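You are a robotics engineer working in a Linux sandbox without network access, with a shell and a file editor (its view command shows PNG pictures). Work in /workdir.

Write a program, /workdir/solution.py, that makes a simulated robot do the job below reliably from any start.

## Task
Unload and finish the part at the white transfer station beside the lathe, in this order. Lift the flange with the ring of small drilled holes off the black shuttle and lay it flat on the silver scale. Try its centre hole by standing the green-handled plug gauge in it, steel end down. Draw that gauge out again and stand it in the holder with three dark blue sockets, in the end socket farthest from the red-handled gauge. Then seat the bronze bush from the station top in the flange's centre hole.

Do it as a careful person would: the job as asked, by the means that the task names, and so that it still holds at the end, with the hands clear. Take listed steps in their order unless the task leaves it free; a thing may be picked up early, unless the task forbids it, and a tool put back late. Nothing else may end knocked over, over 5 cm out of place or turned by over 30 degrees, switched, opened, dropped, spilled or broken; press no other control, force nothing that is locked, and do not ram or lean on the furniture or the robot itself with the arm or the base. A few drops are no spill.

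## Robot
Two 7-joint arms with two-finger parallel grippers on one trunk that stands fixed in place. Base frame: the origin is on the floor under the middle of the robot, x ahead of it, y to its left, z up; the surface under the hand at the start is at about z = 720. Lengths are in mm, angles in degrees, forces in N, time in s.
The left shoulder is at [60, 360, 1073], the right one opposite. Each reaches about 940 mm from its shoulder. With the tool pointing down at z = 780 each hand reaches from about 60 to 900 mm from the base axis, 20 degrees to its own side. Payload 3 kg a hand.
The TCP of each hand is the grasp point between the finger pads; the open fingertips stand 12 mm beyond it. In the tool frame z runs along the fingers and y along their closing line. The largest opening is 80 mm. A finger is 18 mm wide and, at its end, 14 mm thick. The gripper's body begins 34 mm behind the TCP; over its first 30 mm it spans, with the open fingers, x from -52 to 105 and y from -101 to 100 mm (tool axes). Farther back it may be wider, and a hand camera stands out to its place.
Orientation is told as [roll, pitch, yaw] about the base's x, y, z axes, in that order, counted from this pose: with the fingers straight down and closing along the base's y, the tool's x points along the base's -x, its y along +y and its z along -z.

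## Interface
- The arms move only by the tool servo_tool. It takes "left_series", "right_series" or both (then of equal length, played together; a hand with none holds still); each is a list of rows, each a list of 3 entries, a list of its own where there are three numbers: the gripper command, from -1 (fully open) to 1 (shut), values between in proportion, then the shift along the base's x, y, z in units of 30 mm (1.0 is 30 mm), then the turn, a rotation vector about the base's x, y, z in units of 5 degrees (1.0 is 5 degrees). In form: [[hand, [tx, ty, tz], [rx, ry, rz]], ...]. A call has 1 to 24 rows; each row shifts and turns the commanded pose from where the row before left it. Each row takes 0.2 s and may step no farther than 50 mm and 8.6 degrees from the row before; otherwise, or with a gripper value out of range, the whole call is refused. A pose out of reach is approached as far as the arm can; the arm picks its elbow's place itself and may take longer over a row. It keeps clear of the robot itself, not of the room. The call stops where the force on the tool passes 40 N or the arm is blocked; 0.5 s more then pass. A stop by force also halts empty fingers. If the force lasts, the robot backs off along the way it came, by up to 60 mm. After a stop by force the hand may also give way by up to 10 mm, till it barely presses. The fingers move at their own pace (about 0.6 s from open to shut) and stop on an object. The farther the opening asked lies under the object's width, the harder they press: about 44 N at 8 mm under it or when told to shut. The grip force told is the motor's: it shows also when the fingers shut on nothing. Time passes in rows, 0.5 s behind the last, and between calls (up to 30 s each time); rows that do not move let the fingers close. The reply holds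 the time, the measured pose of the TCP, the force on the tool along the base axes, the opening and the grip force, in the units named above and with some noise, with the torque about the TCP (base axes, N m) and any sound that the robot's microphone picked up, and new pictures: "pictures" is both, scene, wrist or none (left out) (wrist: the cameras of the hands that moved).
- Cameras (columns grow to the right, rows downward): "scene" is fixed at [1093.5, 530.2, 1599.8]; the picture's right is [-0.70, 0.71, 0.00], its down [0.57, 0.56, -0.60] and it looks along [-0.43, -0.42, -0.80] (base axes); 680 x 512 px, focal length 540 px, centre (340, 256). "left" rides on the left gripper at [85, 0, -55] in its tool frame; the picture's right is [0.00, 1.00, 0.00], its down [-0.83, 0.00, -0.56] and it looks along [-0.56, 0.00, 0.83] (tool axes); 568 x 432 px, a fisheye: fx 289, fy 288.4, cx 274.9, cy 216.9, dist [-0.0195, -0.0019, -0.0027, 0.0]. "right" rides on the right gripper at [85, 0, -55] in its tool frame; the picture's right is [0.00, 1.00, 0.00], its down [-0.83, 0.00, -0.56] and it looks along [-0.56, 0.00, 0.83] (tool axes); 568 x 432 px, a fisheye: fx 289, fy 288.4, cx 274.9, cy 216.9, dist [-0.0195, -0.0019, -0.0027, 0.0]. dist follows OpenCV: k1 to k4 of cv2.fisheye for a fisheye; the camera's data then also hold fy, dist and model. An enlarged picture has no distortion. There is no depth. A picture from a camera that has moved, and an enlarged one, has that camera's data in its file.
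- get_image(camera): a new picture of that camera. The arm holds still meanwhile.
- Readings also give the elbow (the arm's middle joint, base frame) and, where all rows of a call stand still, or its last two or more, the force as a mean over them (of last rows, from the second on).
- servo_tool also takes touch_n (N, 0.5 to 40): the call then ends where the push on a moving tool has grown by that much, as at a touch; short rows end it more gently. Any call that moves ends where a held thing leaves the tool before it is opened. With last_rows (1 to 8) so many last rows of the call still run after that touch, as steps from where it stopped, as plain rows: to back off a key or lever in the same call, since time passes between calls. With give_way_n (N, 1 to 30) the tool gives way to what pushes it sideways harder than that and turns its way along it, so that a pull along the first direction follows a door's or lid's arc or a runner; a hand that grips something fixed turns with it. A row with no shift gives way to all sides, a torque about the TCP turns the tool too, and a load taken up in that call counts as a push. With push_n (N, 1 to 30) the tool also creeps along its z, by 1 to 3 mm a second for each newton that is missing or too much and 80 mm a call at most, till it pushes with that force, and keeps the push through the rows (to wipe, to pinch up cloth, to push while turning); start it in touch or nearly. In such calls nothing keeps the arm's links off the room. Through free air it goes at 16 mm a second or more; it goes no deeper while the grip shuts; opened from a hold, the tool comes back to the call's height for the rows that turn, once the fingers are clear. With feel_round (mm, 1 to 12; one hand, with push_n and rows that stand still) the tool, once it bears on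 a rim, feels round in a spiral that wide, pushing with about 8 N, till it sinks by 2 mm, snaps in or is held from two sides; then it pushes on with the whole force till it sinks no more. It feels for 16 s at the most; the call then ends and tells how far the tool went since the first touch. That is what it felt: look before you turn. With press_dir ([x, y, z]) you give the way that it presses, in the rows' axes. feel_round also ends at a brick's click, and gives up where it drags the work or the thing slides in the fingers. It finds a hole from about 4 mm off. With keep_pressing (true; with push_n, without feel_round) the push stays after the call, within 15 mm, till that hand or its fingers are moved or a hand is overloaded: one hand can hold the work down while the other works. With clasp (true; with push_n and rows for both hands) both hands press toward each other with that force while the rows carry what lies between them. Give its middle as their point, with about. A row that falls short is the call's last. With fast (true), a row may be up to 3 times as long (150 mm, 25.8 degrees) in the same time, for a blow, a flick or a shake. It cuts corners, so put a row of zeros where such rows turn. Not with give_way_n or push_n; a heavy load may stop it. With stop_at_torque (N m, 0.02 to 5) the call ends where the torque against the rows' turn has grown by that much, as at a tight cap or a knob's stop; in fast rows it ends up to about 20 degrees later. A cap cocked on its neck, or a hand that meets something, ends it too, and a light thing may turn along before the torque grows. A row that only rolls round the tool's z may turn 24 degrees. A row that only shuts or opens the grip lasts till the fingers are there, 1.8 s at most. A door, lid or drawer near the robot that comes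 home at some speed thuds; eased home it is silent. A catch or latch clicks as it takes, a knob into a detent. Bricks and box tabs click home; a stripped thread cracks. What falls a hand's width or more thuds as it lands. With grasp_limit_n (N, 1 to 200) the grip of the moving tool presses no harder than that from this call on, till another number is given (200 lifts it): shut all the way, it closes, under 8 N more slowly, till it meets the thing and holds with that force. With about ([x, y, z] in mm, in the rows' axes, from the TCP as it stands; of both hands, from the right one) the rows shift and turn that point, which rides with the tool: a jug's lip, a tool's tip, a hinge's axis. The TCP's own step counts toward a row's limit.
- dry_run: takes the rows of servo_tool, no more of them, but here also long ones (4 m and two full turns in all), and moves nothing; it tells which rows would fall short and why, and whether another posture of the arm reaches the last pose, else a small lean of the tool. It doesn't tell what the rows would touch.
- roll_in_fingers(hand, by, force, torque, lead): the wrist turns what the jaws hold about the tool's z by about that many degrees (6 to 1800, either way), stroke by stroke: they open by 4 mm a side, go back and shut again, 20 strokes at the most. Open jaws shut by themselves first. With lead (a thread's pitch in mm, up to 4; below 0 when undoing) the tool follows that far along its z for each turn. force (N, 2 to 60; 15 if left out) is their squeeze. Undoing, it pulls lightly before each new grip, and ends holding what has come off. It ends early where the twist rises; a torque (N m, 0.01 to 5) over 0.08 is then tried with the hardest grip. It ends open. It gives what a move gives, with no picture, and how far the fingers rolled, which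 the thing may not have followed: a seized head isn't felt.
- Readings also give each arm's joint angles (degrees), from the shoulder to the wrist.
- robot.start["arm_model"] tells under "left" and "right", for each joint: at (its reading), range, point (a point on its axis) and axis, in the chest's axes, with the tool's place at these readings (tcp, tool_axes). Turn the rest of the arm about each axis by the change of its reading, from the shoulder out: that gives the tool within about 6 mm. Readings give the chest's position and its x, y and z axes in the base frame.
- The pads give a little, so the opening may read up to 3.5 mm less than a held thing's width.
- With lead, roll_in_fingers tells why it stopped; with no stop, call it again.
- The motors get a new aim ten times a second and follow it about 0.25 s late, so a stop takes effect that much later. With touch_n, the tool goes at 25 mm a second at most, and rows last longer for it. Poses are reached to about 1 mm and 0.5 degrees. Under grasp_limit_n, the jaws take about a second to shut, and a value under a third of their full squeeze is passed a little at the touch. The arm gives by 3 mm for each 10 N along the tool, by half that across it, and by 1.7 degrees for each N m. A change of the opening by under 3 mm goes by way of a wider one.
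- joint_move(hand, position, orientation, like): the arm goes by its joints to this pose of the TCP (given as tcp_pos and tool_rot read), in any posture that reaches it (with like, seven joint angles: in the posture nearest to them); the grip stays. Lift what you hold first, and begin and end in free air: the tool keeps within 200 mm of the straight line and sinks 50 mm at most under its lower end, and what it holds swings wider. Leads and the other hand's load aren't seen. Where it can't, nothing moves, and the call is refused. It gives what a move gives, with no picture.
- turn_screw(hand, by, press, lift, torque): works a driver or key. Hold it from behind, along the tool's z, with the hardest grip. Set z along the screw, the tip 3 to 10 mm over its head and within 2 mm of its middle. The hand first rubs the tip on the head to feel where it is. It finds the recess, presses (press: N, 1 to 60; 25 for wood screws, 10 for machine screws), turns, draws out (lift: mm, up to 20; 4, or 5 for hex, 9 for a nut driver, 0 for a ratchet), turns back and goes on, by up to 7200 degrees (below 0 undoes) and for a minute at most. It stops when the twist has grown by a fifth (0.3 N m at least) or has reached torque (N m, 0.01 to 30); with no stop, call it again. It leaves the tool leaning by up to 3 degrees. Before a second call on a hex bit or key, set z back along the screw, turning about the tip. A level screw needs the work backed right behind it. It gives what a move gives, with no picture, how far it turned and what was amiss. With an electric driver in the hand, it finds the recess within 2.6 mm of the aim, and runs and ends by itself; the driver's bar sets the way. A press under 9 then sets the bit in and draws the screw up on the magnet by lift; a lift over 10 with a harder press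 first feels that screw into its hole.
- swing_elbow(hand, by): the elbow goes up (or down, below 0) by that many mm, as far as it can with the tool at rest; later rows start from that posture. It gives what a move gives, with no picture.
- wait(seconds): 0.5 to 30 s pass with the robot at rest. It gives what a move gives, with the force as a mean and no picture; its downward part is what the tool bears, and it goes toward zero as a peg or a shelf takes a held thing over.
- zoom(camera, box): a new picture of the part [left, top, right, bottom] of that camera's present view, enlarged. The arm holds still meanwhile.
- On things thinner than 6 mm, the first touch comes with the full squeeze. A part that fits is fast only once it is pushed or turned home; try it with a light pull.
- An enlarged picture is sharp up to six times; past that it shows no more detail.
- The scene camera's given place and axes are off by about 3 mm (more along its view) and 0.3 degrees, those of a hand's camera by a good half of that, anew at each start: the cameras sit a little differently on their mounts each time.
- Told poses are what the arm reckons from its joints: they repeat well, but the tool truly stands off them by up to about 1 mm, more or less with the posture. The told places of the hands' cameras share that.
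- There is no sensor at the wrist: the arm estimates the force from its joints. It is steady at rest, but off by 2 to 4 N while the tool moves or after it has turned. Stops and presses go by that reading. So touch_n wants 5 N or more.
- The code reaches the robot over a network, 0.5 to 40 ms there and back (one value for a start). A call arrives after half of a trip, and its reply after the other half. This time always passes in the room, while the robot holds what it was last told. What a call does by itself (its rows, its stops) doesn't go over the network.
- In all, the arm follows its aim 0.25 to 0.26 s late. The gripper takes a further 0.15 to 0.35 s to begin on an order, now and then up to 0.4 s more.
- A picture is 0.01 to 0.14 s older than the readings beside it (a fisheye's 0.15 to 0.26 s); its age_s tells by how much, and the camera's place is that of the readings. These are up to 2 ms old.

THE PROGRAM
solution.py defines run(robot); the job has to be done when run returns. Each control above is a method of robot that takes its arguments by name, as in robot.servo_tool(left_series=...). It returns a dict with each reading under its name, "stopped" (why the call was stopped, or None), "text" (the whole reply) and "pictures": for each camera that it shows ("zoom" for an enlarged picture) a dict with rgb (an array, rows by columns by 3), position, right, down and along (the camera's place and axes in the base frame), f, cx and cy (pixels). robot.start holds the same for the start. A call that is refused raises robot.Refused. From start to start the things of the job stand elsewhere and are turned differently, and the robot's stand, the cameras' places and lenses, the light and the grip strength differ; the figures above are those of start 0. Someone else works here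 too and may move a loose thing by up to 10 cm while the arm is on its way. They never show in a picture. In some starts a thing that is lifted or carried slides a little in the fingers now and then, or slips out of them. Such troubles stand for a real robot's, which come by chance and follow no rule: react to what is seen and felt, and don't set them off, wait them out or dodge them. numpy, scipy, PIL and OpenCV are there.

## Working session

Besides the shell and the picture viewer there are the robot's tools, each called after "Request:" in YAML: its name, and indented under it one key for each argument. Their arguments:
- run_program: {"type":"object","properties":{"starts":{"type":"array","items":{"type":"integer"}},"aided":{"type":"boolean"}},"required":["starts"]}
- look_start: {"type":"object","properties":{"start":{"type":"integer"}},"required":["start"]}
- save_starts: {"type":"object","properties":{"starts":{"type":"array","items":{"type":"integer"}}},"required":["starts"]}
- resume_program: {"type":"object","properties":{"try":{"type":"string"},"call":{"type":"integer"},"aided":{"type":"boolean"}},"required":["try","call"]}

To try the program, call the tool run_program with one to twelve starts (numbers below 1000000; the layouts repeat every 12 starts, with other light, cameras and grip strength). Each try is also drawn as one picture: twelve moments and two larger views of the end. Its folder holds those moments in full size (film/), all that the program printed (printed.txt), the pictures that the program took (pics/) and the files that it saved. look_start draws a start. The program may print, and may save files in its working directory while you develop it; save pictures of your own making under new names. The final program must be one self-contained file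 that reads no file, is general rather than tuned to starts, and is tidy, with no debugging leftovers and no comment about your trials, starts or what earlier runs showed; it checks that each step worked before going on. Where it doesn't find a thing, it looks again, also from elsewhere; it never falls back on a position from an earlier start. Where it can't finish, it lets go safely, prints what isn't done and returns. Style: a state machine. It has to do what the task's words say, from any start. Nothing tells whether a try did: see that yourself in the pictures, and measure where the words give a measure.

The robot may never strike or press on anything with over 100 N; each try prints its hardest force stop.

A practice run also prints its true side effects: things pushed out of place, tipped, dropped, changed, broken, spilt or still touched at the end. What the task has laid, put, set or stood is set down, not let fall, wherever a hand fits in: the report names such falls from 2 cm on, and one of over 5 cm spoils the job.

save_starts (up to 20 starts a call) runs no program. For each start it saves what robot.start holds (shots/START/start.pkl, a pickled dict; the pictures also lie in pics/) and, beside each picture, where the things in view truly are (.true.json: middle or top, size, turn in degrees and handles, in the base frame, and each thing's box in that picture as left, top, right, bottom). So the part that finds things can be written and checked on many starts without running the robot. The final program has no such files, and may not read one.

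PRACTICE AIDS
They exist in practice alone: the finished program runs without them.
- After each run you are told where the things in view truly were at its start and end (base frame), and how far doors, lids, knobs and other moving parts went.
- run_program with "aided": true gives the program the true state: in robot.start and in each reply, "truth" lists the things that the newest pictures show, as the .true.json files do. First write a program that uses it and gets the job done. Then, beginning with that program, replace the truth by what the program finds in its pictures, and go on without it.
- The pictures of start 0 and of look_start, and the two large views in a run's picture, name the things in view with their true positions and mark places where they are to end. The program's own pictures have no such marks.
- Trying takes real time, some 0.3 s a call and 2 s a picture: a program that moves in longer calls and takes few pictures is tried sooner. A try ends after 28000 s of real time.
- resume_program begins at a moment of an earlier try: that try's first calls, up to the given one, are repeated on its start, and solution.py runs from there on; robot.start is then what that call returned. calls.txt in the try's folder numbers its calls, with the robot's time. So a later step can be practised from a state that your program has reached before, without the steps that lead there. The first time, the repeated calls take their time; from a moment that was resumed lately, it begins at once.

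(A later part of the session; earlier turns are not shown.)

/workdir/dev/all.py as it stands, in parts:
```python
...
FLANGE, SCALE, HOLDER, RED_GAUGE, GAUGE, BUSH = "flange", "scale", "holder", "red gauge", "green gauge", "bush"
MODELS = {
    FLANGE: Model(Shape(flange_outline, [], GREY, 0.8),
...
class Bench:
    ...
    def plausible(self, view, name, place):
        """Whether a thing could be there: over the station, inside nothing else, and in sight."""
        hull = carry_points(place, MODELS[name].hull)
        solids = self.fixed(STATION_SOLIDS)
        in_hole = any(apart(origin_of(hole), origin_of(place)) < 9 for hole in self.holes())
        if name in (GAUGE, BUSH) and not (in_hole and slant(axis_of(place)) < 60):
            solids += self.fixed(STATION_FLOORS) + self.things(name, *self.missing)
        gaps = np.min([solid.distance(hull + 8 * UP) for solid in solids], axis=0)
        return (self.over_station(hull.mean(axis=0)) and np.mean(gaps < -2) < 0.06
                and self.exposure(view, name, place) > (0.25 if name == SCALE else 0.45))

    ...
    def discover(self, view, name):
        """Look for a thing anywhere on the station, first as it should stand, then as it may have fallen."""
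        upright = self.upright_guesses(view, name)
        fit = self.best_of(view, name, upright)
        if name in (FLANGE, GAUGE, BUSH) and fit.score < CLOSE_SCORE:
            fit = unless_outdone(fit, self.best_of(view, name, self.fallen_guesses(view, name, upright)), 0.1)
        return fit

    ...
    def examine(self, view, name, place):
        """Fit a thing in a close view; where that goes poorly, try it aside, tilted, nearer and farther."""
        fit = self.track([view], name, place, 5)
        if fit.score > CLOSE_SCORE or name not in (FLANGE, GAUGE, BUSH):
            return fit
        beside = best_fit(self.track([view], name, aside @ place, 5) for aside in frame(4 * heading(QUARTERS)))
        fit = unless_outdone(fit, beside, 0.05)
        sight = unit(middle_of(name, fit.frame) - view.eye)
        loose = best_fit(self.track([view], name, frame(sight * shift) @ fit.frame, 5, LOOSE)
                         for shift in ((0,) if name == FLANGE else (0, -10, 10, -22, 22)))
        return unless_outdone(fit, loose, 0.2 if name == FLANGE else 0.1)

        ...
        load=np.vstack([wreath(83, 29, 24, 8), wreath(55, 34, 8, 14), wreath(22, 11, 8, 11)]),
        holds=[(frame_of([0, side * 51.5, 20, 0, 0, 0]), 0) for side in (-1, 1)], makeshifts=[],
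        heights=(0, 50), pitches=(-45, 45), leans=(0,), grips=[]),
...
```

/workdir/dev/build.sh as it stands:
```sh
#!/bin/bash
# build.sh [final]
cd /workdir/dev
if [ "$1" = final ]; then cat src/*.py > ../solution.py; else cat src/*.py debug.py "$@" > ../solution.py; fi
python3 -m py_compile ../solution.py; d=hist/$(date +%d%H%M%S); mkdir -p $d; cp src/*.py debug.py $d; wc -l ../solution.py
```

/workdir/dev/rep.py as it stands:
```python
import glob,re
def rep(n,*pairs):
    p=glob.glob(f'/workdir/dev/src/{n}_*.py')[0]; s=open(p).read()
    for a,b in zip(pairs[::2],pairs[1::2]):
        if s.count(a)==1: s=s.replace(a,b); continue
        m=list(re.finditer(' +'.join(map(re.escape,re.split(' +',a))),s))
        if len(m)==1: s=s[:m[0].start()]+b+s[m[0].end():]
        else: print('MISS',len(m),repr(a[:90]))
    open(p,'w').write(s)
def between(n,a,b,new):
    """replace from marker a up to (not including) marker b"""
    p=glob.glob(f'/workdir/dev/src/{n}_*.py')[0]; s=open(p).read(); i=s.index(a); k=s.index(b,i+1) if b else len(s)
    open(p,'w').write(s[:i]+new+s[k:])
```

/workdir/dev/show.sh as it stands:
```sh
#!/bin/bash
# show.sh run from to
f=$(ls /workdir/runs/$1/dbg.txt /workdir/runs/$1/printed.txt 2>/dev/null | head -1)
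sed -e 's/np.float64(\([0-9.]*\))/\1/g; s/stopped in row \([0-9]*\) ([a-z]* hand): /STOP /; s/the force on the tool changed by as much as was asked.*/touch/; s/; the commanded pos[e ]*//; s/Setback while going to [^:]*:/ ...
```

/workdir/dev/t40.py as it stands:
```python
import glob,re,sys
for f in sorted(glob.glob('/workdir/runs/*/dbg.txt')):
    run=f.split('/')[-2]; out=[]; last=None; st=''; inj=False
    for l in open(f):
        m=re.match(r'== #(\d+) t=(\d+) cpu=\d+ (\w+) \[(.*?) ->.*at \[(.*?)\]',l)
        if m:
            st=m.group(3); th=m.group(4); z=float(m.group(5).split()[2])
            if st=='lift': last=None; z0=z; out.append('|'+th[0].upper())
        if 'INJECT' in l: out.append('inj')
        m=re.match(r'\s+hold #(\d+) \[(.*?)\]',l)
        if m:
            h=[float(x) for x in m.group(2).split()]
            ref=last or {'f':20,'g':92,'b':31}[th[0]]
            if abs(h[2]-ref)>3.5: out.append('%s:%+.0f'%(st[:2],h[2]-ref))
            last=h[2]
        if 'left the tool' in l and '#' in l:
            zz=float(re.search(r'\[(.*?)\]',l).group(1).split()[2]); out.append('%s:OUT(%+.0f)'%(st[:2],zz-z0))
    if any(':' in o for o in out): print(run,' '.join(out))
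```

```bash
cd /workdir/dev; bash show.sh 019_start11 18 245 | grep -v "^ way\|^== .*\(approach\|release\|align\|lower\|recover\|carry\|enter\)" | cut -c1-150 | head -90; grep -h -A1 "lift \[flange" ../runs/01[5-9]*/dbg.txt | grep "hold #" | sed 's/.*#[0-9]* \[\([^]]*\)\].*err \[\([^]]*\)\].*/\1 \2/' | awk '{printf "%.1f ", $3+$9}'
```

```text
 hold #19 [-0.3 -51.6 20. 0. 0. -0. ] flange [839.6 148.7 851.9] tilt 14.8 err [-0.4 0.7 -0.1] tt 15 [0.84, 0.82]
 hold #23 [-1.1 -52.5 20. -0. 0. -0. ] flange [821. 72.5 838.7] tilt 10.2 err [1. -0.5 0.7] tt 10 [0.83, 0.82]
 hold #26 [-0.4 -51.9 20. -0. 0. 0. ] flange [767.4 -92.9 808.4] tilt 0.2 err [-0.6 0.1 0.4] tt 0 [0.82, 0.84]
== #28 t=48 cpu=11 check_scale [flange -> scale] left at [721.3 -70.7 764.1 -0.2 -0.3 -116.5] w 76.2
 scale ok [0.84]
 #31 left touch_n=10 [721.6 -70.3 758.4 0.3 -0.2 -116.4] F [-0.8 -1.2 -4.9] w 76.2 STOP touch
== #33 t=55 cpu=12 verify [flange -> scale] left at [721.8 -70.4 802.8 0.3 -0.2 -116.4] w 80.1
 review #36: scale [797. -115.5 729. ] tilt 0.0 err [-1. 0.5 0. ] tt 0 g1.3
 inspect #36 flange [768.3 -94.6 754. ] tilt 0.0 err [-0.7 -0.6 0. ] tt 0 [0.81, 0.81, 0.81, 0.81, 0.81, 0.83]
== #36 t=61 cpu=13 locate [flange -> scale] left at [715.2 -48.4 974.2 -0.1 -0.2 -41.5] w 80.1
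 inspect #43 flange [769.3 -94.6 754. ] tilt 0.0 err [0.3 -0.6 0. ] tt 0 [0.63, 0.65, 0.65, 0.66, 0.63, 0.77]
== #43 t=82 cpu=18 grip [flange -> scale] right at [769.4 -145.4 802.2 0.1 -0.1 0. ] w 80.1
 #46 right touch_n=10.0 [769.4 -145.4 757.8 0.1 0. 0. ] F [-0.1 1.4 0.9] w 80.1 
== #47 t=90 cpu=18 lift [flange -> scale] right at [769.3 -145.3 757.8 0.1 -0.1 -0.1] w 75.6
 hold #50 [0.3 -50.7 19.2 -0.1 0. -0. ] flange [769.4 -95.1 809.3] tilt 0.1 err [-0.6 -0.1 1.3] tt 0 [0.63, 0.77]
 hold #54 [0.3 -50.9 19.2 -0.1 0. -0. ] flange [776.8 -100. 808.9] tilt 0.2 err [-0.2 -1. 0.9] tt 0 [0.78, 0.79]
 #55 right [802.6 -166.2 812.3 -0.1 -0.2 3. ] F [-0.5 -0.2 -1. ] w 0.0 STOP the held thing left the toolis now the measured one 
SETBACK the flange is not in the fingers.
== #56 t=102 cpu=20 locate [flange -> scale] right at [802.5 -166.2 812.3 -0.1 -0.2 3. ] w 80.1
 review #57: flange [792.5 -146.1 736. ] tilt 0.0 err [-3.5 -24.1 -18. ] tt 0 g2.6
 review #59: flange [795.8 -121.4 754. ] tilt 0.0 err [-0.2 0.6 -0. ] tt 0 g1.1
 inspect #61 flange [797.2 -121.3 754. ] tilt 0.0 err [1.2 0.7 0. ] tt 0 [0.65, 0.66, 0.65, 0.61, 0.62, 0.77]
== #61 t=110 cpu=24 grip [flange -> scale] right at [795.8 -173.2 803.3 0.1 0. 0. ] w 80.1
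 #64 right touch_n=10.0 [797.6 -172.7 758.7 0.1 0. 0. ] F [0.6 0.1 -1.9] w 80.1 
== #65 t=118 cpu=24 lift [flange -> scale] right at [797.5 -172.6 758.7 0.1 0. 0.1] w 75.3
 hold #68 [-0.1 -50.9 20. -0. 0. -0. ] flange [797.3 -122. 809.4] tilt 0.1 err [-0.7 -1. 1.4] tt 1 [0.74, 0.77]
 hold #72 [-0.2 -51.3 20. 0. 0. 0. ] flange [798. -118.8 809. ] tilt 0.1 err [-0. -0.8 1. ] tt 1 [0.8, 0.81]
 hold #75 [-0.6 -51.3 20. 0. 0. -0. ] flange [798. -116.4 808.4] tilt 0.1 err [0. -0.4 1.4] tt 1 [0.78, 0.78]
== #76 t=130 cpu=26 check_scale [flange -> scale] right at [800.7 -167. 763.8 0. -0.1 3.7] w 75.3
 scale ok [0.95]
 #79 right touch_n=10 [800.5 -167.6 759.1 0.4 -0.1 3.7] F [-0.5 -1.1 -3.4] w 75.3 STOP touch
== #81 t=137 cpu=26 verify [flange -> scale] right at [800.9 -167.3 803.6 -0.1 0.1 3.7] w 80.1
 review #84: scale [798.2 -115.5 729. ] tilt 0.0 err [0.2 0.5 0. ] tt 0 g1.1
 inspect #84 flange [798.1 -115.7 754. ] tilt 0.0 err [0.1 0.3 0. ] tt 0 [0.75, 0.75, 0.7, 0.75, 0.75, 0.73]
Done: lay the flange on the scale.
== #84 t=142 cpu=27 locate [G -> flange] right at [798.3 -114.6 974.5 -0.5 0.3 3.7] w 80.1
 inspect #90 G [357.7 186.8 777.5] tilt 0.0 err [0.7 0.8 0.5] tt 0 [0.92]
== #90 t=153 cpu=29 grip [G -> flange] right at [359.1 187.7 856.6 -0.5 20.2 5.2] w 44.0
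 #94 right touch_n=10.0 [357.6 187.2 811.6 -0.1 19.9 5.4] F [-0.4 -0.3 0.5] w 44.0 
== #95 t=162 cpu=29 lift [G -> flange] right at [357.6 187.1 811.5 -0.1 19.9 5.4] w 15.4
 hold #99 [1.1 -0.1 90.6 0. 20.1 0. ] G [356.4 187. 833. ] tilt 0.2 err [0.4 -0. 1. ] tt 0 [0.85, 0.92]
 hold #105 [0.6 0. 90.6 0. 20.1 0. ] G [683.4 -37.2 859.9] tilt 0.2 err [0.4 -0.2 0.9] tt 0 [0.85, 0.87]
 hold #109 [0.5 -0.3 90.6 0. 20.1 0. ] G [797.9 -115.4 850. ] tilt 0.2 err [0.9 -0.4 1. ] tt 0 [0.9, 0.91]
 inspect #109 flange [798.6 -115.8 754. ] tilt 0.0 err [0.6 0.2 0. ] tt 0 [0.64, 0.62, 0.62, 0.66, 0.61, 0.67]
 hold #114 [0.7 -0.2 90.6 0. 20.1 0. ] G [798.5 -115.5 827.3] tilt 0.4 err [0.5 -0.5 1.3] tt 0 [0.89, 0.88]
 inspect #114 flange [798.3 -115.5 754. ] tilt 0.0 err [0.3 0.5 0. ] tt 0 [0.64, 0.64, 0.64, 0.64, 0.64, 0.69]
 TRUTH moved drilled flange [798.0, -116.0, 754.0] -> [795.0, -115.0, 754.0] tilt 0
 #119 right touch_n=10 [794.8 -116.6 836.5 0.4 20.3 -79.8] F [4.4 -0.6 -0.4] w 15.4 STOP touch
== #122 t=205 cpu=37 verify [G -> flange] right at [795.4 -115.8 884.7 0.7 20.1 -79.7] w 44.5
 inspect #125 G [795.8 -115.4 795.5] tilt 0.0 err [0.8 -0.4 0.5] tt 0 [0.91]
 inspect #125 flange [796.3 -115.3 754. ] tilt 0.0 err [1.3 -0.3 0. ] tt 0 [0.7, 0.65, 0.69, 0.65, 0.62, 0.74]
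Done: stand the G in the flange's centre hole.
== #125 t=207 cpu=40 locate [G -> holder] right at [795.4 -115.8 884.7 0.7 20.1 -79.7] w 44.5
 inspect #128 G [795.7 -115.3 795.5] tilt 0.0 err [0.7 -0.3 0.5] tt 0 [0.9]
== #128 t=212 cpu=43 grip [G -> holder] right at [796.4 -114.9 876.4 -0.1 20. -81. ] w 44.5
 #133 right touch_n=10.0 [795.2 -115.8 830. -0.1 20. -81. ] F [-1.5 0.8 -2.5] w 44.5 
== #134 t=223 cpu=43 lift [G -> holder] right at [795.4 -115.9 830. 0. 20. -80.9] w 15.4
 hold #138 [0.5 0.2 91.2 -0.2 20.2 -0.1] G [795.1 -115.1 850.3] tilt 0.2 err [0.1 -1.1 1.3] tt 0 [0.84, 0.91]
 hold #143 [0.9 0.1 91.2 -0.2 20.2 -0.1] G [486.7 45.4 890.8] tilt 0.5 err [0.7 0.4 0.8] tt 0 [0.88, 0.9]
 #144 right [378.4 103.4 881.4 0.1 19.8 16.3] F [-1.1 -3.7 0. ] w 0.0 STOP the held thing left the toolis now the measured one 
SETBACK the G is not in the fingers.
== #145 t=240 cpu=47 locate [G -> holder] right at [378.7 102.7 881.1 0. 19.9 16.3] w 44.0
 review #146: G [520.8 -42.4 731.9] tilt 95.3 err [0.8 -6.4 -1.1] tt 94 g2.6
 review #151: G [519.3 -38.2 733.8] tilt 90.5 err [-0.7 -2.2 0.8] tt 94 g1.0
 inspect #155 G [520.8 -37.7 732.1] tilt 94.1 err [0.8 -1.7 -0.9] tt 94 [0.82, 0.73, 0.76, 0.73, 0.89, 0.89]
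== #155 t=281 cpu=68 grip [G -> holder] left at [492.3 -8. 782.7 0.1 -0.2 -48.9] w 44.0
 #159 left touch_n=10.0 [493.4 -7.9 739.1 0. 0.1 -47.1] F [-1.9 -0.1 0.4] w 44.0 
== #160 t=291 cpu=68 lift [G -> holder] left at [493.4 -7.9 739.1 -0.1 0.1 -47.2] w 29.4
 hold #166 [-4.5 -0. 17. -180. -89.5 180. ] G [521. -38.5 788.5] tilt 90.6 err [1. -1.5 1.5] tt 94 [0.0, 0.0, 0.0, 0.0]
 hold #173 [-4.5 -0. 17. -180. -89.5 180. ] G [528.4 -33.4 790. ] tilt 90.8 err [1.4 -1.4 1. ] tt 94 [0.0, 0.0, 0.0, 0.0]
 hold #179 [-4.5 0.5 17.9 180. -88.3 -180. ] G [601.8 8.1 786.4] tilt 95.3 err [0.8 0.1 0.4] tt 98 [0.58, 0.64, 0.61]
 #181 left touch_n=10 [566.7 -4.6 739.2 -0.2 2.1 20. ] F [-0.6 -0.6 -1. ] w 29.4 STOP touch
== #184 t=337 cpu=93 locate [G -> holder] left at [565.6 -4.1 783.8 -0.2 2.1 20. ] w 44.5
 inspect #189 G [601.8 8.7 733.2] tilt 93.9 err [-0.2 -0.3 0.2] tt 94 [0.89]
== #189 t=349 cpu=96 grip [G -> holder] left at [626.9 18.3 780.1 0. 15.4 19.9] w 44.5
 #194 left touch_n=10.0 [627.8 18. 735.2 -0.4 15. 19.8] F [0.9 1.1 0.6] w 44.5 
== #195 t=358 cpu=96 swing_up [G -> holder] left at [627.9 18.1 735.2 -0.4 15. 19.8] w 15.4
 #196 left grasp_limit_n=6.0 [627.8 18.2 735.1 -0.3 15. 19.7] F [0.8 1.5 0.2] w 15.4 
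== #199 t=369 cpu=96 lift [G -> holder] left at [543.2 -12.6 814.6 0. 15.1 19.9] w 15.4
 hold #204 [-5.7 -0.6 92.9 0.3 -8.9 0. ] G [534. -15.3 834.3] tilt 23.9 err [-1. 0.7 0.3] tt 26 [0.31, 0.4, 0.86]
 hold #209 [-5.9 -0.5 92.9 0.3 -8.9 0. ] G [479.1 22.5 860.9] tilt 24.0 err [-0.9 0.5 -0.1] tt 26 [0.85, 0.87]
 hold #214 [-5.1 -1.8 92.9 0.3 -8.9 0. ] G [360.7 112.1 840.1] tilt 0.3 err [-0.3 -1.9 0.1] tt 2 [0.79, 0.8]
 inspect #215 holder [359.1 51.4 736.5] tilt 0.0 err [-0.9 -1.6 0.5] tt 0 [0.82]
 hold #220 [-5.2 -1.5 92.9 0.3 -8.9 0. ] G [359.8 109.6 816. ] tilt 0.3 err [-0.2 -2.4 0. ] tt 2 [0.8, 0.81]
 inspect #221 holder [358.9 51.4 736.5] tilt 0.0 err [-1.1 -1.6 0.5] tt 0 [0.75]
 #225 left touch_n=10 [364.3 106.9 821.2 0.6 -8.7 139.9] F [1. 0.1 -2.1] w 15.4 STOP touch
== #228 t=408 cpu=102 verify [G -> holder] left at [364. 107.1 867.9 0.5 -8.7 -220.1] w 44.5
 inspect #231 G [358.5 109.1 785.5] tilt 0.0 err [-0.5 -1.9 0.5] tt 0 [0.87]
 inspect #232 holder [359. 51.3 736.5] tilt 0.0 err [-1. -1.7 0.5] tt 0 [0.81]
Done: stand the G in the holder.
21.0 20.6 20.8 20.9 18.9 19.2 19.9 21.8 18.9 21.6 19.4 20.3 21.7 21.4 19.7 19.3 20.2 20.3 17.6 19.3 19.7 22.5 21.8 19.5 19.9 20.5 21.4 22.4 20.7 18.7 
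```

```bash
cd /workdir/dev; cat > p1.py <<'E'
from rep import *
rep(30,'MODELS = {','CARRIED = (FLANGE, GAUGE, BUSH)\nMODELS = {')
rep(40,"if name in (GAUGE, BUSH) and not (in_hole","if name in CARRIED and not (in_hole",
"if name in (FLANGE, GAUGE, BUSH) and fit","if name in CARRIED and fit","name not in (FLANGE, GAUGE, BUSH)","name not in CARRIED")
rep(70,"side * 51.5, 20, 0","side * 51.5, 21, 0")
E
python3 p1.py; bash build.sh
```

```text
2100 ../solution.py
```

Request:
run_program:
  starts: [48,49,50,51,52,53,55,57,58,59]
  aided: true

```text
start 48: the program ran to its end; ended at 598 s after 346 calls; force stops 0; side effects: none; picture: runs/020_start48/film.png
truly, at the start (base frame, mm): drilled flange middle [806.0, 382.0, 798.0], turned -45.0 degrees; parts scale middle [904.0, 144.0, 729.0], turned -105.0 degrees; green plug gauge middle [605.0, -26.0, 777.0], turned 162.0 degrees; drilled flange bore top [809.0, 379.0, 783.0], turned 11.0 degrees; left gauge socket top [515.0, -51.0, 728.0], turned -45.0 degrees; bronze bush middle [744.0, -181.0, 734.0], turned 104.0 degrees; red plug gauge middle [597.0, -133.0, 785.0], turned -46.0 degrees; gauge holder middle [556.0, -92.0, 736.0], turned -45.0 degrees; parts scale tare button middle [807.0, 114.0, 739.0], slid to -0.0 (shut 0.0, open 2.0); socket middle [345.0, 91.0, 734.0], turned -45.0 degrees
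truly, at the end (base frame, mm): drilled flange middle [884.0, 159.0, 754.0], turned 81.0 degrees; parts scale middle [904.0, 144.0, 729.0], turned -105.0 degrees; green plug gauge middle [515.0, -51.0, 785.0], turned -35.0 degrees; drilled flange bore top [884.0, 159.0, 738.0], turned 136.0 degrees; left gauge socket top [515.0, -51.0, 728.0], turned -45.0 degrees; bronze bush middle [884.0, 159.0, 753.0], turned -64.0 degrees; shuttle middle [806.0, 382.0, 757.0], slid to 0.0 (shut 0.0, open 340.0)
truly, parts that move: parts scale tare button slides from 0 (shut) to 2 (open) mm: -0 at the start, -0 to -0 on the way, -0 at the end; shuttle slides from 0 (shut) to 340 (open) mm: 0 at the start, 0 to 0 on the way, 0 at the end; jog handwheel turns from 0 (shut) to 360 (open) degrees: 0 at the start, 0 to 0 on the way, 0 at the end; shuttle valve turns from -40 (shut) to 40 (open) degrees: -40 at the start, -40 to -40 on the way, -40 at the end; station air cock turns from 0 (shut) to 90 (open) degrees: 90 at the start, 90 to 90 on the way, 90 at the end
cpu 119 {'the bush or something near it is not where it was seen.': 1} ['The job is done.']

start 49: the program ran to its end; ended at 323 s after 201 calls; force stops 0; side effects: none; picture: runs/020_start49/film.png
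truly, at the start (base frame, mm): drilled flange middle [840.0, 149.0, 798.0], turned -90.0 degrees; parts scale middle [783.0, -131.0, 729.0], turned -16.0 degrees; green plug gauge middle [324.0, 179.0, 777.0], turned 142.0 degrees; drilled flange bore top [840.0, 145.0, 783.0], turned -34.0 degrees; left gauge socket top [360.0, 95.0, 728.0], turned -90.0 degrees; bronze bush middle [437.0, -7.0, 734.0], turned 111.0 degrees; parts scale tare button middle [813.0, -229.0, 739.0], slid to -0.0 (shut 0.0, open 2.0); shuttle middle [840.0, 150.0, 757.0], slid to 0.0 (shut 0.0, open 340.0); red plug gauge middle [360.0, -23.0, 785.0], turned -90.0 degrees; socket middle [340.0, 318.0, 734.0], turned -90.0 degrees
truly, at the end (base frame, mm): drilled flange middle [778.0, -129.0, 754.0], turned -119.0 degrees; parts scale middle [783.0, -131.0, 729.0], turned -16.0 degrees; green plug gauge middle [361.0, 95.0, 785.0], turned 159.0 degrees; drilled flange bore top [778.0, -129.0, 738.0], turned -64.0 degrees; left gauge socket top [360.0, 95.0, 728.0], turned -90.0 degrees; bronze bush middle [778.0, -129.0, 753.0], turned -10.0 degrees
truly, parts that move: parts scale tare button slides from 0 (shut) to 2 (open) mm: -0 at the start, -0 to -0 on the way, -0 at the end; shuttle slides from 0 (shut) to 340 (open) mm: 0 at the start, 0 to 0 on the way, 0 at the end; shuttle valve turns from -40 (shut) to 40 (open) degrees: -40 at the start, -40 to -40 on the way, -40 at the end; station air cock turns from 0 (shut) to 90 (open) degrees: 90 at the start, 90 to 90 on the way, 90 at the end
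cpu 53 {} ['The job is done.']

start 50: the program ran to its end; ended at 377 s after 230 calls; force stops 0; side effects: none; picture: runs/020_start50/film.png
truly, at the start (base frame, mm): drilled flange middle [840.0, 49.0, 798.0], turned -90.0 degrees; parts scale middle [797.0, -194.0, 729.0], turned -5.0 degrees; green plug gauge middle [381.0, 72.0, 777.0], turned -24.0 degrees; drilled flange bore top [840.0, 45.0, 783.0], turned -34.0 degrees; left gauge socket top [360.0, -25.0, 728.0], turned -90.0 degrees; bronze bush middle [435.0, -110.0, 734.0], turned 123.0 degrees; parts scale tare button middle [845.0, -284.0, 739.0], slid to -0.0 (shut 0.0, open 2.0); shuttle middle [840.0, 50.0, 757.0], slid to 0.0 (shut 0.0, open 340.0); red plug gauge middle [360.0, -143.0, 785.0], turned -90.0 degrees; socket middle [340.0, 198.0, 734.0], turned -90.0 degrees; gauge holder middle [360.0, -83.0, 736.0], turned -90.0 degrees
truly, at the end (base frame, mm): drilled flange middle [792.0, -198.0, 754.0], turned -132.0 degrees; parts scale middle [797.0, -194.0, 729.0], turned -5.0 degrees; green plug gauge middle [359.0, -25.0, 785.0], turned 3.0 degrees; drilled flange bore top [792.0, -198.0, 738.0], turned -77.0 degrees; left gauge socket top [360.0, -25.0, 728.0], turned -90.0 degrees; bronze bush middle [792.0, -198.0, 753.0], turned 23.0 degrees
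truly, parts that move: parts scale tare button slides from 0 (shut) to 2 (open) mm: -0 at the start, -0 to -0 on the way, -0 at the end; shuttle slides from 0 (shut) to 340 (open) mm: 0 at the start, 0 to 0 on the way, 0 at the end; shuttle valve turns from -40 (shut) to 40 (open) degrees: -40 at the start, -40 to -40 on the way, -40 at the end; station air cock turns from 0 (shut) to 90 (open) degrees: 90 at the start, 90 to 90 on the way, 90 at the end
cpu 68 {'the flange is not in the fingers.': 1} ['The job is done.']

start 51: the program ran to its end; ended at 520 s after 267 calls; force stops 0; side effects: none; picture: runs/020_start51/film.png
truly, at the start (base frame, mm): drilled flange middle [771.0, 346.0, 798.0], turned -45.0 degrees; parts scale middle [875.0, 96.0, 729.0], turned 8.0 degrees; green plug gauge middle [356.0, 23.0, 777.0], turned 120.0 degrees; drilled flange bore top [774.0, 343.0, 783.0], turned 11.0 degrees; left gauge socket top [480.0, -86.0, 728.0], turned -45.0 degrees; bronze bush middle [733.0, -176.0, 734.0], turned -73.0 degrees; red plug gauge middle [562.0, -168.0, 785.0], turned -46.0 degrees; shuttle middle [771.0, 347.0, 757.0], slid to 0.0 (shut 0.0, open 340.0); gauge holder middle [521.0, -127.0, 736.0], turned -45.0 degrees; parts scale tare button middle [942.0, 19.0, 739.0], slid to -0.0 (shut 0.0, open 2.0)
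truly, at the end (base frame, mm): drilled flange middle [863.0, 100.0, 754.0], turned 73.0 degrees; parts scale middle [875.0, 96.0, 729.0], turned 8.0 degrees; green plug gauge middle [684.0, 97.0, 733.0], turned -58.0 degrees; drilled flange bore top [863.0, 100.0, 738.0], turned 128.0 degrees; left gauge socket top [480.0, -86.0, 728.0], turned -45.0 degrees; bronze bush middle [733.0, -176.0, 734.0], turned -73.0 degrees; shuttle middle [770.0, 346.0, 757.0], slid to 1.0 (shut 0.0, open 340.0)
truly, parts that move: shuttle slides from 0 (shut) to 340 (open) mm: 0 at the start, 0 to 1 on the way, 1 at the end; parts scale tare button slides from 0 (shut) to 2 (open) mm: -0 at the start, -0 to -0 on the way, -0 at the end; jog handwheel turns from 0 (shut) to 360 (open) degrees: 0 at the start, 0 to 0 on the way, 0 at the end; station air cock turns from 0 (shut) to 90 (open) degrees: 90 at the start, 90 to 90 on the way, 90 at the end; shuttle valve turns from -40 (shut) to 40 (open) degrees: -40 at the start, -40 to -40 on the way, -40 at the end
cpu 119 {'the flange is not in the fingers.': 1, 'the green gauge is not in the fingers.': 3, 'the green gauge has slid, or its resting place has moved.': 1, 'the fingers met something before they were round the green g': 9, 'the arm did not get through (stopped in row 6 (left hand): t': 1} ['Not done: stand the green gauge in the f']

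start 52: the program ran to its end; ended at 272 s after 170 calls; force stops 0; side effects: none; picture: runs/020_start52/film.png
truly, at the start (base frame, mm): drilled flange middle [790.0, -301.0, 798.0], turned -90.0 degrees; parts scale middle [628.0, -551.0, 729.0], turned 62.0 degrees; green plug gauge middle [335.0, -220.0, 777.0], turned 151.0 degrees; drilled flange bore top [790.0, -305.0, 783.0], turned -34.0 degrees; left gauge socket top [310.0, -364.0, 728.0], turned -90.0 degrees; bronze bush middle [444.0, -407.0, 734.0], turned 84.0 degrees; red plug gauge middle [310.0, -481.0, 785.0], turned -90.0 degrees; gauge holder middle [310.0, -422.0, 736.0], turned -90.0 degrees; socket middle [290.0, -140.0, 734.0], turned -90.0 degrees; shuttle middle [790.0, -300.0, 757.0], slid to 0.0 (shut 0.0, open 340.0)
truly, at the end (base frame, mm): drilled flange middle [627.0, -551.0, 754.0], turned 83.0 degrees; parts scale middle [628.0, -551.0, 729.0], turned 62.0 degrees; green plug gauge middle [310.0, -364.0, 785.0], turned 140.0 degrees; drilled flange bore top [627.0, -551.0, 738.0], turned 138.0 degrees; left gauge socket top [310.0, -364.0, 728.0], turned -90.0 degrees; bronze bush middle [627.0, -551.0, 753.0], turned 85.0 degrees; parts scale tare button middle [730.0, -543.0, 739.0], slid to -0.0 (shut 0.0, open 2.0); red plug gauge middle [310.0, -481.0, 785.0], turned -90.0 degrees; gauge holder middle [310.0, -422.0, 736.0], turned -90.0 degrees
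truly, parts that move: shuttle slides from 0 (shut) to 340 (open) mm: 0 at the start, 0 to 0 on the way, 0 at the end; parts scale tare button slides from 0 (shut) to 2 (open) mm: -0 at the start, -0 to -0 on the way, -0 at the end; station air cock turns from 0 (shut) to 90 (open) degrees: 90 at the start, 90 to 90 on the way, 90 at the end; shuttle valve turns from -40 (shut) to 40 (open) degrees: -40 at the start, -40 to -40 on the way, -40 at the end
cpu 45 {} ['The job is done.']

start 53: the program ran to its end; ended at 321 s after 201 calls; force stops 0; side effects: none; picture: runs/020_start53/film.png
truly, at the start (base frame, mm): drilled flange middle [790.0, -301.0, 798.0], turned -90.0 degrees; parts scale middle [790.0, -547.0, 729.0], turned -121.0 degrees; green plug gauge middle [375.0, -416.0, 777.0], turned -3.0 degrees; drilled flange bore top [790.0, -305.0, 783.0], turned -34.0 degrees; left gauge socket top [310.0, -375.0, 728.0], turned -90.0 degrees; bronze bush middle [303.0, -649.0, 734.0], turned 18.0 degrees; red plug gauge middle [310.0, -493.0, 785.0], turned -90.0 degrees; gauge holder middle [310.0, -433.0, 736.0], turned -90.0 degrees; socket middle [290.0, -152.0, 734.0], turned -90.0 degrees; parts scale tare button middle [688.0, -549.0, 739.0], slid to -0.0 (shut 0.0, open 2.0); shuttle middle [790.0, -300.0, 757.0], slid to 0.0 (shut 0.0, open 340.0)
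truly, at the end (base frame, mm): drilled flange middle [787.0, -546.0, 754.0], turned -90.0 degrees; parts scale middle [790.0, -547.0, 729.0], turned -121.0 degrees; green plug gauge middle [310.0, -375.0, 785.0], turned -99.0 degrees; drilled flange bore top [787.0, -546.0, 738.0], turned -35.0 degrees; left gauge socket top [310.0, -375.0, 728.0], turned -90.0 degrees; bronze bush middle [787.0, -546.0, 753.0], turned -67.0 degrees; parts scale tare button middle [688.0, -549.0, 739.0], slid to -0.0 (shut 0.0, open 2.0); red plug gauge middle [310.0, -493.0, 785.0], turned -90.0 degrees; gauge holder middle [310.0, -433.0, 736.0], turned -90.0 degrees
truly, parts that move: parts scale tare button slides from 0 (shut) to 2 (open) mm: -0 at the start, -0 to -0 on the way, -0 at the end; shuttle slides from 0 (shut) to 340 (open) mm: 0 at the start, 0 to 0 on the way, 0 at the end; shuttle valve turns from -40 (shut) to 40 (open) degrees: -40 at the start, -40 to -40 on the way, -40 at the end; station air cock turns from 0 (shut) to 90 (open) degrees: 90 at the start, 90 to 90 on the way, 90 at the end
cpu 60 {'the bush does not go down.': 1} ['The job is done.']

start 55: the program ran to its end; ended at 609 s after 355 calls; force stops 0; side effects: none; picture: runs/020_start55/film.png
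truly, at the start (base frame, mm): drilled flange middle [771.0, 346.0, 798.0], turned -45.0 degrees; parts scale middle [928.0, 151.0, 729.0], turned 129.0 degrees; green plug gauge middle [324.0, 58.0, 777.0], turned -6.0 degrees; drilled flange bore top [774.0, 343.0, 783.0], turned 11.0 degrees; left gauge socket top [468.0, -29.0, 728.0], turned -45.0 degrees; bronze bush middle [395.0, 19.0, 734.0], turned -76.0 degrees; red plug gauge middle [551.0, -112.0, 785.0], turned -45.0 degrees; gauge holder middle [509.0, -70.0, 736.0], turned -45.0 degrees; shuttle middle [770.0, 347.0, 757.0], slid to 0.0 (shut 0.0, open 340.0); socket middle [296.0, 115.0, 734.0], turned -45.0 degrees
truly, at the end (base frame, mm): drilled flange middle [869.0, 168.0, 754.0], turned 92.0 degrees; parts scale middle [928.0, 151.0, 729.0], turned 129.0 degrees; green plug gauge middle [467.0, -28.0, 785.0], turned -95.0 degrees; drilled flange bore top [869.0, 168.0, 738.0], turned 147.0 degrees; left gauge socket top [468.0, -29.0, 728.0], turned -45.0 degrees; bronze bush middle [869.0, 168.0, 753.0], turned 57.0 degrees; shuttle middle [770.0, 347.0, 757.0], slid to 0.0 (shut 0.0, open 340.0)
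truly, parts that move: shuttle slides from 0 (shut) to 340 (open) mm: 0 at the start, 0 to 0 on the way, 0 at the end; parts scale tare button slides from 0 (shut) to 2 (open) mm: -0 at the start, -0 to -0 on the way, -0 at the end; station air cock turns from 0 (shut) to 90 (open) degrees: 90 at the start, 90 to 90 on the way, 90 at the end; shuttle valve turns from -40 (shut) to 40 (open) degrees: -40 at the start, -40 to -40 on the way, -40 at the end
cpu 120 {'the bush does not go down.': 1, 'the bush does not rest where it should.': 2} ['The job is done.']

start 57: the program ran to its end; ended at 282 s after 177 calls; force stops 0; side effects: none; picture: runs/020_start57/film.png
truly, at the start (base frame, mm): drilled flange middle [771.0, 346.0, 798.0], turned -45.0 degrees; parts scale middle [810.0, 101.0, 729.0], turned 108.0 degrees; green plug gauge middle [356.0, 100.0, 777.0], turned 7.0 degrees; drilled flange bore top [774.0, 343.0, 783.0], turned 11.0 degrees; left gauge socket top [468.0, -29.0, 728.0], turned -45.0 degrees; bronze bush middle [603.0, -47.0, 734.0], turned -150.0 degrees; red plug gauge middle [550.0, -112.0, 785.0], turned -45.0 degrees; gauge holder middle [509.0, -70.0, 736.0], turned -45.0 degrees; socket middle [296.0, 115.0, 734.0], turned -45.0 degrees; shuttle middle [771.0, 347.0, 757.0], slid to 0.0 (shut 0.0, open 340.0)
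truly, at the end (base frame, mm): drilled flange middle [812.0, 97.0, 754.0], turned 14.0 degrees; parts scale middle [810.0, 101.0, 729.0], turned 108.0 degrees; green plug gauge middle [467.0, -29.0, 785.0], turned -95.0 degrees; drilled flange bore top [812.0, 97.0, 738.0], turned 69.0 degrees; left gauge socket top [468.0, -29.0, 728.0], turned -45.0 degrees; bronze bush middle [812.0, 97.0, 753.0], turned -135.0 degrees; shuttle middle [771.0, 347.0, 757.0], slid to 0.0 (shut 0.0, open 340.0)
truly, parts that move: shuttle slides from 0 (shut) to 340 (open) mm: 0 at the start, 0 to 0 on the way, 0 at the end; parts scale tare button slides from 0 (shut) to 2 (open) mm: -0 at the start, -0 to -0 on the way, -0 at the end; station air cock turns from 0 (shut) to 90 (open) degrees: 90 at the start, 90 to 90 on the way, 90 at the end; shuttle valve turns from -40 (shut) to 40 (open) degrees: -40 at the start, -40 to -40 on the way, -40 at the end
cpu 52 {} ['The job is done.']

start 58: the program ran to its end; ended at 509 s after 286 calls; force stops 0; side effects: none; picture: runs/020_start58/film.png
truly, at the start (base frame, mm): drilled flange middle [840.0, 149.0, 798.0], turned -90.0 degrees; parts scale middle [716.0, -42.0, 729.0], turned 69.0 degrees; green plug gauge middle [350.0, 192.0, 777.0], turned 29.0 degrees; drilled flange bore top [840.0, 145.0, 783.0], turned -34.0 degrees; left gauge socket top [328.0, 50.0, 728.0], turned -90.0 degrees; bronze bush middle [599.0, -205.0, 734.0], turned 24.0 degrees; red plug gauge middle [328.0, -66.0, 785.0], turned -91.0 degrees; gauge holder middle [328.0, -8.0, 736.0], turned -90.0 degrees; parts scale tare button middle [816.0, -22.0, 739.0], slid to -0.0 (shut 0.0, open 2.0); socket middle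 [308.0, 270.0, 734.0], turned -90.0 degrees
truly, at the end (base frame, mm): drilled flange middle [717.0, -35.0, 754.0], turned -141.0 degrees; parts scale middle [716.0, -42.0, 729.0], turned 69.0 degrees; green plug gauge middle [327.0, 50.0, 785.0], turned 160.0 degrees; drilled flange bore top [717.0, -35.0, 738.0], turned -86.0 degrees; left gauge socket top [328.0, 50.0, 728.0], turned -90.0 degrees; bronze bush middle [717.0, -35.0, 753.0], turned 24.0 degrees
truly, parts that move: parts scale tare button slides from 0 (shut) to 2 (open) mm: -0 at the start, -0 to -0 on the way, -0 at the end; shuttle slides from 0 (shut) to 340 (open) mm: 0 at the start, 0 to 0 on the way, 0 at the end; station air cock turns from 0 (shut) to 90 (open) degrees: 90 at the start, 90 to 90 on the way, 90 at the end; shuttle valve turns from -40 (shut) to 40 (open) degrees: -40 at the start, -40 to -40 on the way, -40 at the end
cpu 113 {'the green gauge is not in the fingers.': 1, 'the green gauge is not where it was seen.': 1, 'the fingers met something before they were round the green g': 1} ['The job is done.']

start 59: the program ran to its end; ended at 1087 s after 568 calls; force stops 0; side effects: bush on the floor; picture: runs/020_start59/film.png
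truly, at the start (base frame, mm): drilled flange middle [840.0, 149.0, 798.0], turned -90.0 degrees; parts scale middle [798.0, -116.0, 729.0], turned -76.0 degrees; green plug gauge middle [357.0, 186.0, 777.0], turned -169.0 degrees; drilled flange bore top [840.0, 145.0, 783.0], turned -34.0 degrees; left gauge socket top [360.0, 111.0, 728.0], turned -90.0 degrees; bronze bush middle [437.0, -166.0, 734.0], turned -159.0 degrees; parts scale tare button middle [727.0, -190.0, 739.0], slid to -0.0 (shut 0.0, open 2.0); socket middle [340.0, 335.0, 734.0], turned -90.0 degrees; red plug gauge middle [360.0, -6.0, 785.0], turned -90.0 degrees
truly, at the end (base frame, mm): drilled flange middle [796.0, -114.0, 754.0], turned -132.0 degrees; parts scale middle [798.0, -116.0, 729.0], turned -76.0 degrees; green plug gauge middle [360.0, 111.0, 785.0], turned -160.0 degrees; drilled flange bore top [796.0, -114.0, 738.0], turned -77.0 degrees
truly, parts that move: parts scale tare button slides from 0 (shut) to 2 (open) mm: -0 at the start, -0 to -0 on the way, -0 at the end; shuttle slides from 0 (shut) to 340 (open) mm: 0 at the start, 0 to 0 on the way, 0 at the end; shuttle valve turns from -40 (shut) to 40 (open) degrees: -40 at the start, -40 to -40 on the way, -40 at the end; station air cock turns from 0 (shut) to 90 (open) degrees: 90 at the start, 90 to 90 on the way, 90 at the end
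cpu 316 {'the bush is not in the fingers.': 5, 'not found: bush.': 2} ['Not done: seat the bush in the flange.']
```

```bash
cd /workdir/dev; sed -i "s/{'f':20,'g':92,'b':31}/{'f':21,'g':92,'b':17}/" t40.py; python3 t40.py | grep 020; cat > brief.sh <<'E'
#!/bin/bash
bash show.sh "$@" | grep -v "^ way\|^== .*\(approach\|release\|align\|lower\|recover\|carry\|enter\|verify\|check_scale\)" | sed 's/ \[[01]\.[0-9]*\(, [01]\.[0-9]*\)*, \([01]\.[0-9]*\)\]$/ \2/; s/ cpu=[0-9]*//; s/STOP the held thing left.*one/OUT/; s/touch_n=//' | cut -c1-${W:-140}
E
bash brief.sh 020_start59 | grep -A75 "Done: stand the G in the holder"
```

```text
020_start48 |F |G li:+28 |G li:+15 |G |B li:+13 |B |B |B |B al:+11
020_start49 |F |F |G |G |B al:+11
020_start50 |F |F li:OUT(+33) |F |G |G |B al:+11
020_start51 |F li:OUT(+40) |F |G ca:OUT(+78) |G li:-75 al:-5 sw:OUT(+18) sw:OUT(+41)
020_start52 |F |G |G |B al:+8
020_start53 |F |G |G |B al:+11
020_start55 |F |G |G |B al:+11 |B li:+10 |B al:+12 |B li:+15
020_start57 |F |G |G |B al:+12
020_start58 |F |G |G |G li:-75 |G |G |B al:+12
020_start59 |F |F |G |G |B |B li:OUT(+47) |B li:-18 |B li:+11 |B li:+10 |B li:OUT(+28) |B li:+10 |B li:+11 |B li:+10 |B li:+10 |B li:OUT(+55) |B li:+10 |B li:-18 ca:OUT(+168)
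Done: stand the G in the holder.
== #142 t=226 locate [bush -> flange] right at [360.6 111.4 866.6 -0.2 19.9 19.8] w 44.4
 inspect #151 bush [435.3 -165.2 734. ] tilt 0.0 err [-1.7 0.8 0. ] tt 0 [0.9]
== #151 t=258 grip [bush -> flange] left at [435.6 -167.3 782.1 0.1 -20.3 -259.7] w 52.0
 #154 left 10.0 [435.6 -164.9 736.7 0.1 -20.3 100.3] F [1.5 -0.6 -0.4] w 52.0 
== #155 t=265 lift [bush -> flange] left at [435.7 -165.7 736.7 0.1 -20.3 -260. ] w 29.7
 hold #160 [-0.5 -1.1 17. -0. -20. 0. ] bush [434. -164.8 788.3] tilt 0.3 err [-1. 1.2 -0.7] tt 1 0.65
 hold #167 [-2. -1.9 19.4 -0.2 -0.2 0. ] bush [414.9 -75.7 974.4] tilt 24.7 err [-1.1 -1.7 0.4] tt 25 0.85
 hold #172 [-3.1 -1.2 19.4 -0.2 -0.2 0. ] bush [548.3 -11.1 787.9] tilt 0.0 err [-0.7 -2.1 -0.1] tt 0 0.87
 #176 left 10 [551.1 -9.3 739.8 -0.2 -0.2 -139.9] F [0.8 -1.2 -0.4] w 29.4 STOP touch
== #179 t=306 locate [bush -> flange] left at [550.8 -9.2 784.7 -0.1 -0.2 -139.9] w 51.5
 inspect #188 bush [549.4 -9.2 734. ] tilt 0.0 err [0.4 -0.2 0. ] tt 0 [0.99]
== #188 t=332 grip [bush -> flange] right at [548.8 -11.7 782.5 0. 20.5 20.4] w 52.4
 #192 right 10.0 [549.4 -9.8 736.7 0. 20. 20.1] F [0. 0.3 -1.7] w 52.4 
== #193 t=340 lift [bush -> flange] right at [549.5 -9.8 736.9 0.1 20. 20.1] w 29.7
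 #194 right [549.6 -9.2 784.2 0. 20. 20.1] F [0.3 -1. -1.1] w 0.0 OUT 
SETBACK the bush is not in the fingers.
== #195 t=345 locate [bush -> flange] right at [549.4 -9. 783.5 0.1 20. 20.1] w 52.4
 review #196: bush [631.5 19.9 734.7] tilt 180.0 err [-0.5 -0.1 0.7] tt 180 g1.7
 review #200: now missing {'holder'}
 inspect #201 bush [631.9 19.8 734.7] tilt 180.0 err [-0.1 -0.2 0.7] tt 180 [0.88]
== #201 t=364 grip [bush -> flange] right at [631. 19.8 795. -0.2 -25.2 180.1] w 52.4
 #205 right 10.0 [632. 19.3 749.5 0.3 -25. 179.9] F [0.4 -0.6 -0.5] w 52.4 
== #206 t=374 lift [bush -> flange] right at [632. 19.2 749.6 0.4 -25. 179.8] w 29.2
 hold #211 [-1.3 0.3 -1.3 179.3 23.9 179.7] bush [632.9 19.8 789.5] tilt 178.5 err [0.9 -0.2 0.5] tt 180 0.8
 hold #216 [-0.3 0.3 -1.3 179.3 23.9 179.7] bush [631.3 17.8 788.7] tilt 177.2 err [0.3 -0.2 -0.3] tt 176 0.8
 hold #220 [-0.7 -0.2 -0.4 178.8 23.8 179.5] bush [616.3 -21.1 797.7] tilt 113.2 err [-0.7 -0.1 0.7] tt 112 0.74
 #222 right 10 [608.8 -8.6 744.1 -1. 43.7 130.1] F [-0.8 1.2 8.8] w 29.2 
 review #226: bush [615. -19.9 736.3] tilt 83.3 err [-1. 1.1 -0.7] tt 83 g0.5
== #226 t=403 locate [bush -> flange] right at [608.5 -11. 789. -0.7 43.4 130.2] w 52.2
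 review #228: holder [360.8 53.7 736.5] tilt 0.0 err [0.8 0.7 0.5] tt 0 g1.4
 inspect #231 bush [615.6 -20.1 736.4] tilt 83.4 err [-0.4 0.9 -0.6] tt 83 [0.91]
== #231 t=424 grip [bush -> flange] right at [622.7 -28.3 782.4 0.2 30.2 118.4] w 52.2
 #234 right 10.0 [622.8 -29.7 737.7 0.2 30.1 114.5] F [1.6 -0.2 0.2] w 52.2 
== #235 t=432 lift [bush -> flange] right at [622.8 -29.7 737.8 0.2 30.1 114.5] w 34.7
 hold #239 [1.3 0. 27.6 -151. 64. -153.5] bush [614.2 -18.5 788.8] tilt 83.2 err [-0.8 1.5 -2.2] tt 83 0.92
 hold #244 [1.1 -0. 27.4 -151.1 63.8 -153.6] bush [615.1 -21.2 790.3] tilt 84.4 err [-0.9 0.8 -1.7] tt 84 0.95
 hold #248 [0.7 -0.2 27.4 -151.1 63.8 -153.6] bush [615.1 -23.1 791.6] tilt 85.1 err [-0.9 0.9 -1.4] tt 85 0.92
 #252 right 10 [624.2 -33.7 737.6 -1.3 28.2 107.1] F [1. -0.9 0.7] w 34.7 STOP touch
== #255 t=456 locate [bush -> flange] right at [624. -33.8 782.3 -1.3 28.2 107.1] w 51.8
 inspect #260 bush [611.9 -25.8 737. ] tilt 85.0 err [-1.1 0.2 -0. ] tt 83 0.86
== #260 t=472 grip [bush -> flange] right at [617.7 -36.4 783.7 0. 30. 118.4] w 51.8
 #263 right 10.0 [617.5 -36.8 737.8 0. 30. 117.9] F [-0.2 -1.2 0.5] w 51.8 
== #264 t=481 lift [bush -> flange] right at [617.4 -36.9 737.8 0.1 30. 117.9] w 35.2
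 hold #268 [0.4 -0.6 26.9 176.6 65.9 176.9] bush [611.5 -25.2 790.4] tilt 84.0 err [-0.5 0.8 -0.6] tt 83 0.9
 hold #273 [0.2 -0.4 26.9 176.6 65.9 176.9] bush [601.8 -24.8 791.1] tilt 84.3 err [-1.2 0.2 0.1] tt 84 0.92
 hold #277 [0.1 -0.3 26.9 176.6 65.9 176.9] bush [583.5 -25.2 790.9] tilt 84.9 err [-0.5 -0.2 -0.1] tt 84 0.94
 #281 right 10 [589. -36.2 737.3 0.2 29.1 111.6] F [-0.5 0.4 0.9] w 35.2 STOP touch
== #284 t=505 locate [bush -> flange] right at [588.2 -36.3 782.8 0.2 29. 111.5] w 52.2
 inspect #291 bush [583.9 -24.6 737. ] tilt 85.0 err [-1.1 0.4 1. ] tt 83 0.88
== #291 t=531 grip [bush -> flange] right at [587.4 -36.4 783.9 -0.2 29.8 111.2] w 52.2
 #294 right 10.0 [587.7 -36. 738.3 -0.2 29.8 110.2] F [0.5 -0.9 -0.3] w 52.2 
== #295 t=541 lift [bush -> flange] right at [587.7 -36.1 738.4 -0.2 29.8 110.2] w 35.2
 #296 right [587.7 -35.4 766.3 -0.2 29.8 110.2] F [0.8 -1.1 -0.9] w 0.0 OUT 
SETBACK the bush is not in the fingers.
 TRUTH put bronze bush [591.0, -33.0, 736.0] -> [607.0, -25.0, 736.0] tilt 83
== #297 t=545 locate [bush -> flange] right at [587.8 -35.1 766.6 -0.3 29.8 110.2] w 51.5
 review #301: bush [606.4 -29.1 736.3] tilt 83.6 err [-0.6 -4.1 0.3] tt 83 g1.8
 inspect #306 bush [605.8 -25.2 736.4] tilt 83.9 err [-1.2 -0.2 0.4] tt 83 [0.89]
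== #306 t=571 grip [bush -> flange] right at [611.6 -34.8 783.3 0. 29.8 118.1] w 51.5
 #310 right 10.0 [611.5 -35.1 737.3 0. 29.8 119.5] F [-2.4 -0.4 0.1] w 51.5 
== #311 t=579 lift [bush -> flange] right at [611.3 -35.6 737.3 0. 29.8 119.5] w 35.2
 hold #315 [0.5 -0.5 26.8 176.9 66.7 177.1] bush [605. -24.5 789.9] tilt 83.5 err [-1. 0.5 -1.1] tt 83 0.93
 hold #320 [0.8 -0.4 26.8 176.9 66.7 177.1] bush [609.4 -24.6 790.7] tilt 84.2 err [-0.6 0.4 -1.3] tt 84 0.94
 hold #324 [0.8 -0.4 26.2 176. 66.4 176.3] bush [613.6 -24.4 791.7] tilt 85.2 err [-0.4 0.6 -1.3] tt 85 0.93
 #327 right 10 [618.7 -34.4 737.3 0.4 28.7 111.9] F [0. 0.8 -0.6] w 35.2 STOP touch
== #330 t=603 locate [bush -> flange] right at [619.4 -34.8 782.1 0.4 28.7 111.9] w 52.2
 inspect #335 bush [614. -23.3 736.9] tilt 85.0 err [-1. -0.3 0.9] tt 83 0.86
== #335 t=622 grip [bush -> flange] right at [619.2 -35.1 783. 0.2 29.9 111.1] w 52.2
 #339 right 10.0 [618.9 -34.5 738.2 -0.1 30.1 110.6] F [0.9 0.2 -0.8] w 52.2 
== #340 t=632 lift [bush -> flange] right at [618.9 -34.6 738.1 -0.1 30.1 110.6] w 35.2
 hold #345 [11.5 -0.5 28. 178.6 68.5 178.8] bush [613.7 -22.6 778.7] tilt 81.4 err [-1.3 0.4 -0.3] tt 83 0.84
 hold #350 [11.6 -0.6 28. 178.6 68.5 178.8] bush [603.5 -23.6 783.4] tilt 82.8 err [-0.5 0.4 -0.6] tt 85 0.85
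 hold #354 [11.9 -0.2 28. 178.6 68.5 178.8] bush [584.5 -24.2 791.6] tilt 84.8 err [-0.5 0.8 -0.4] tt 87 0.84
 #356 right 10 [589.3 -32.4 765.3 -0.5 26.4 110.6] F [-2.4 2.2 10.4] w 0.0 STOP touch
 #357 right 14 [590.1 -32.3 765.5 -0.9 26.3 110.4] F [0.4 -0.8 2.1] w 0.0 STOP touch
```

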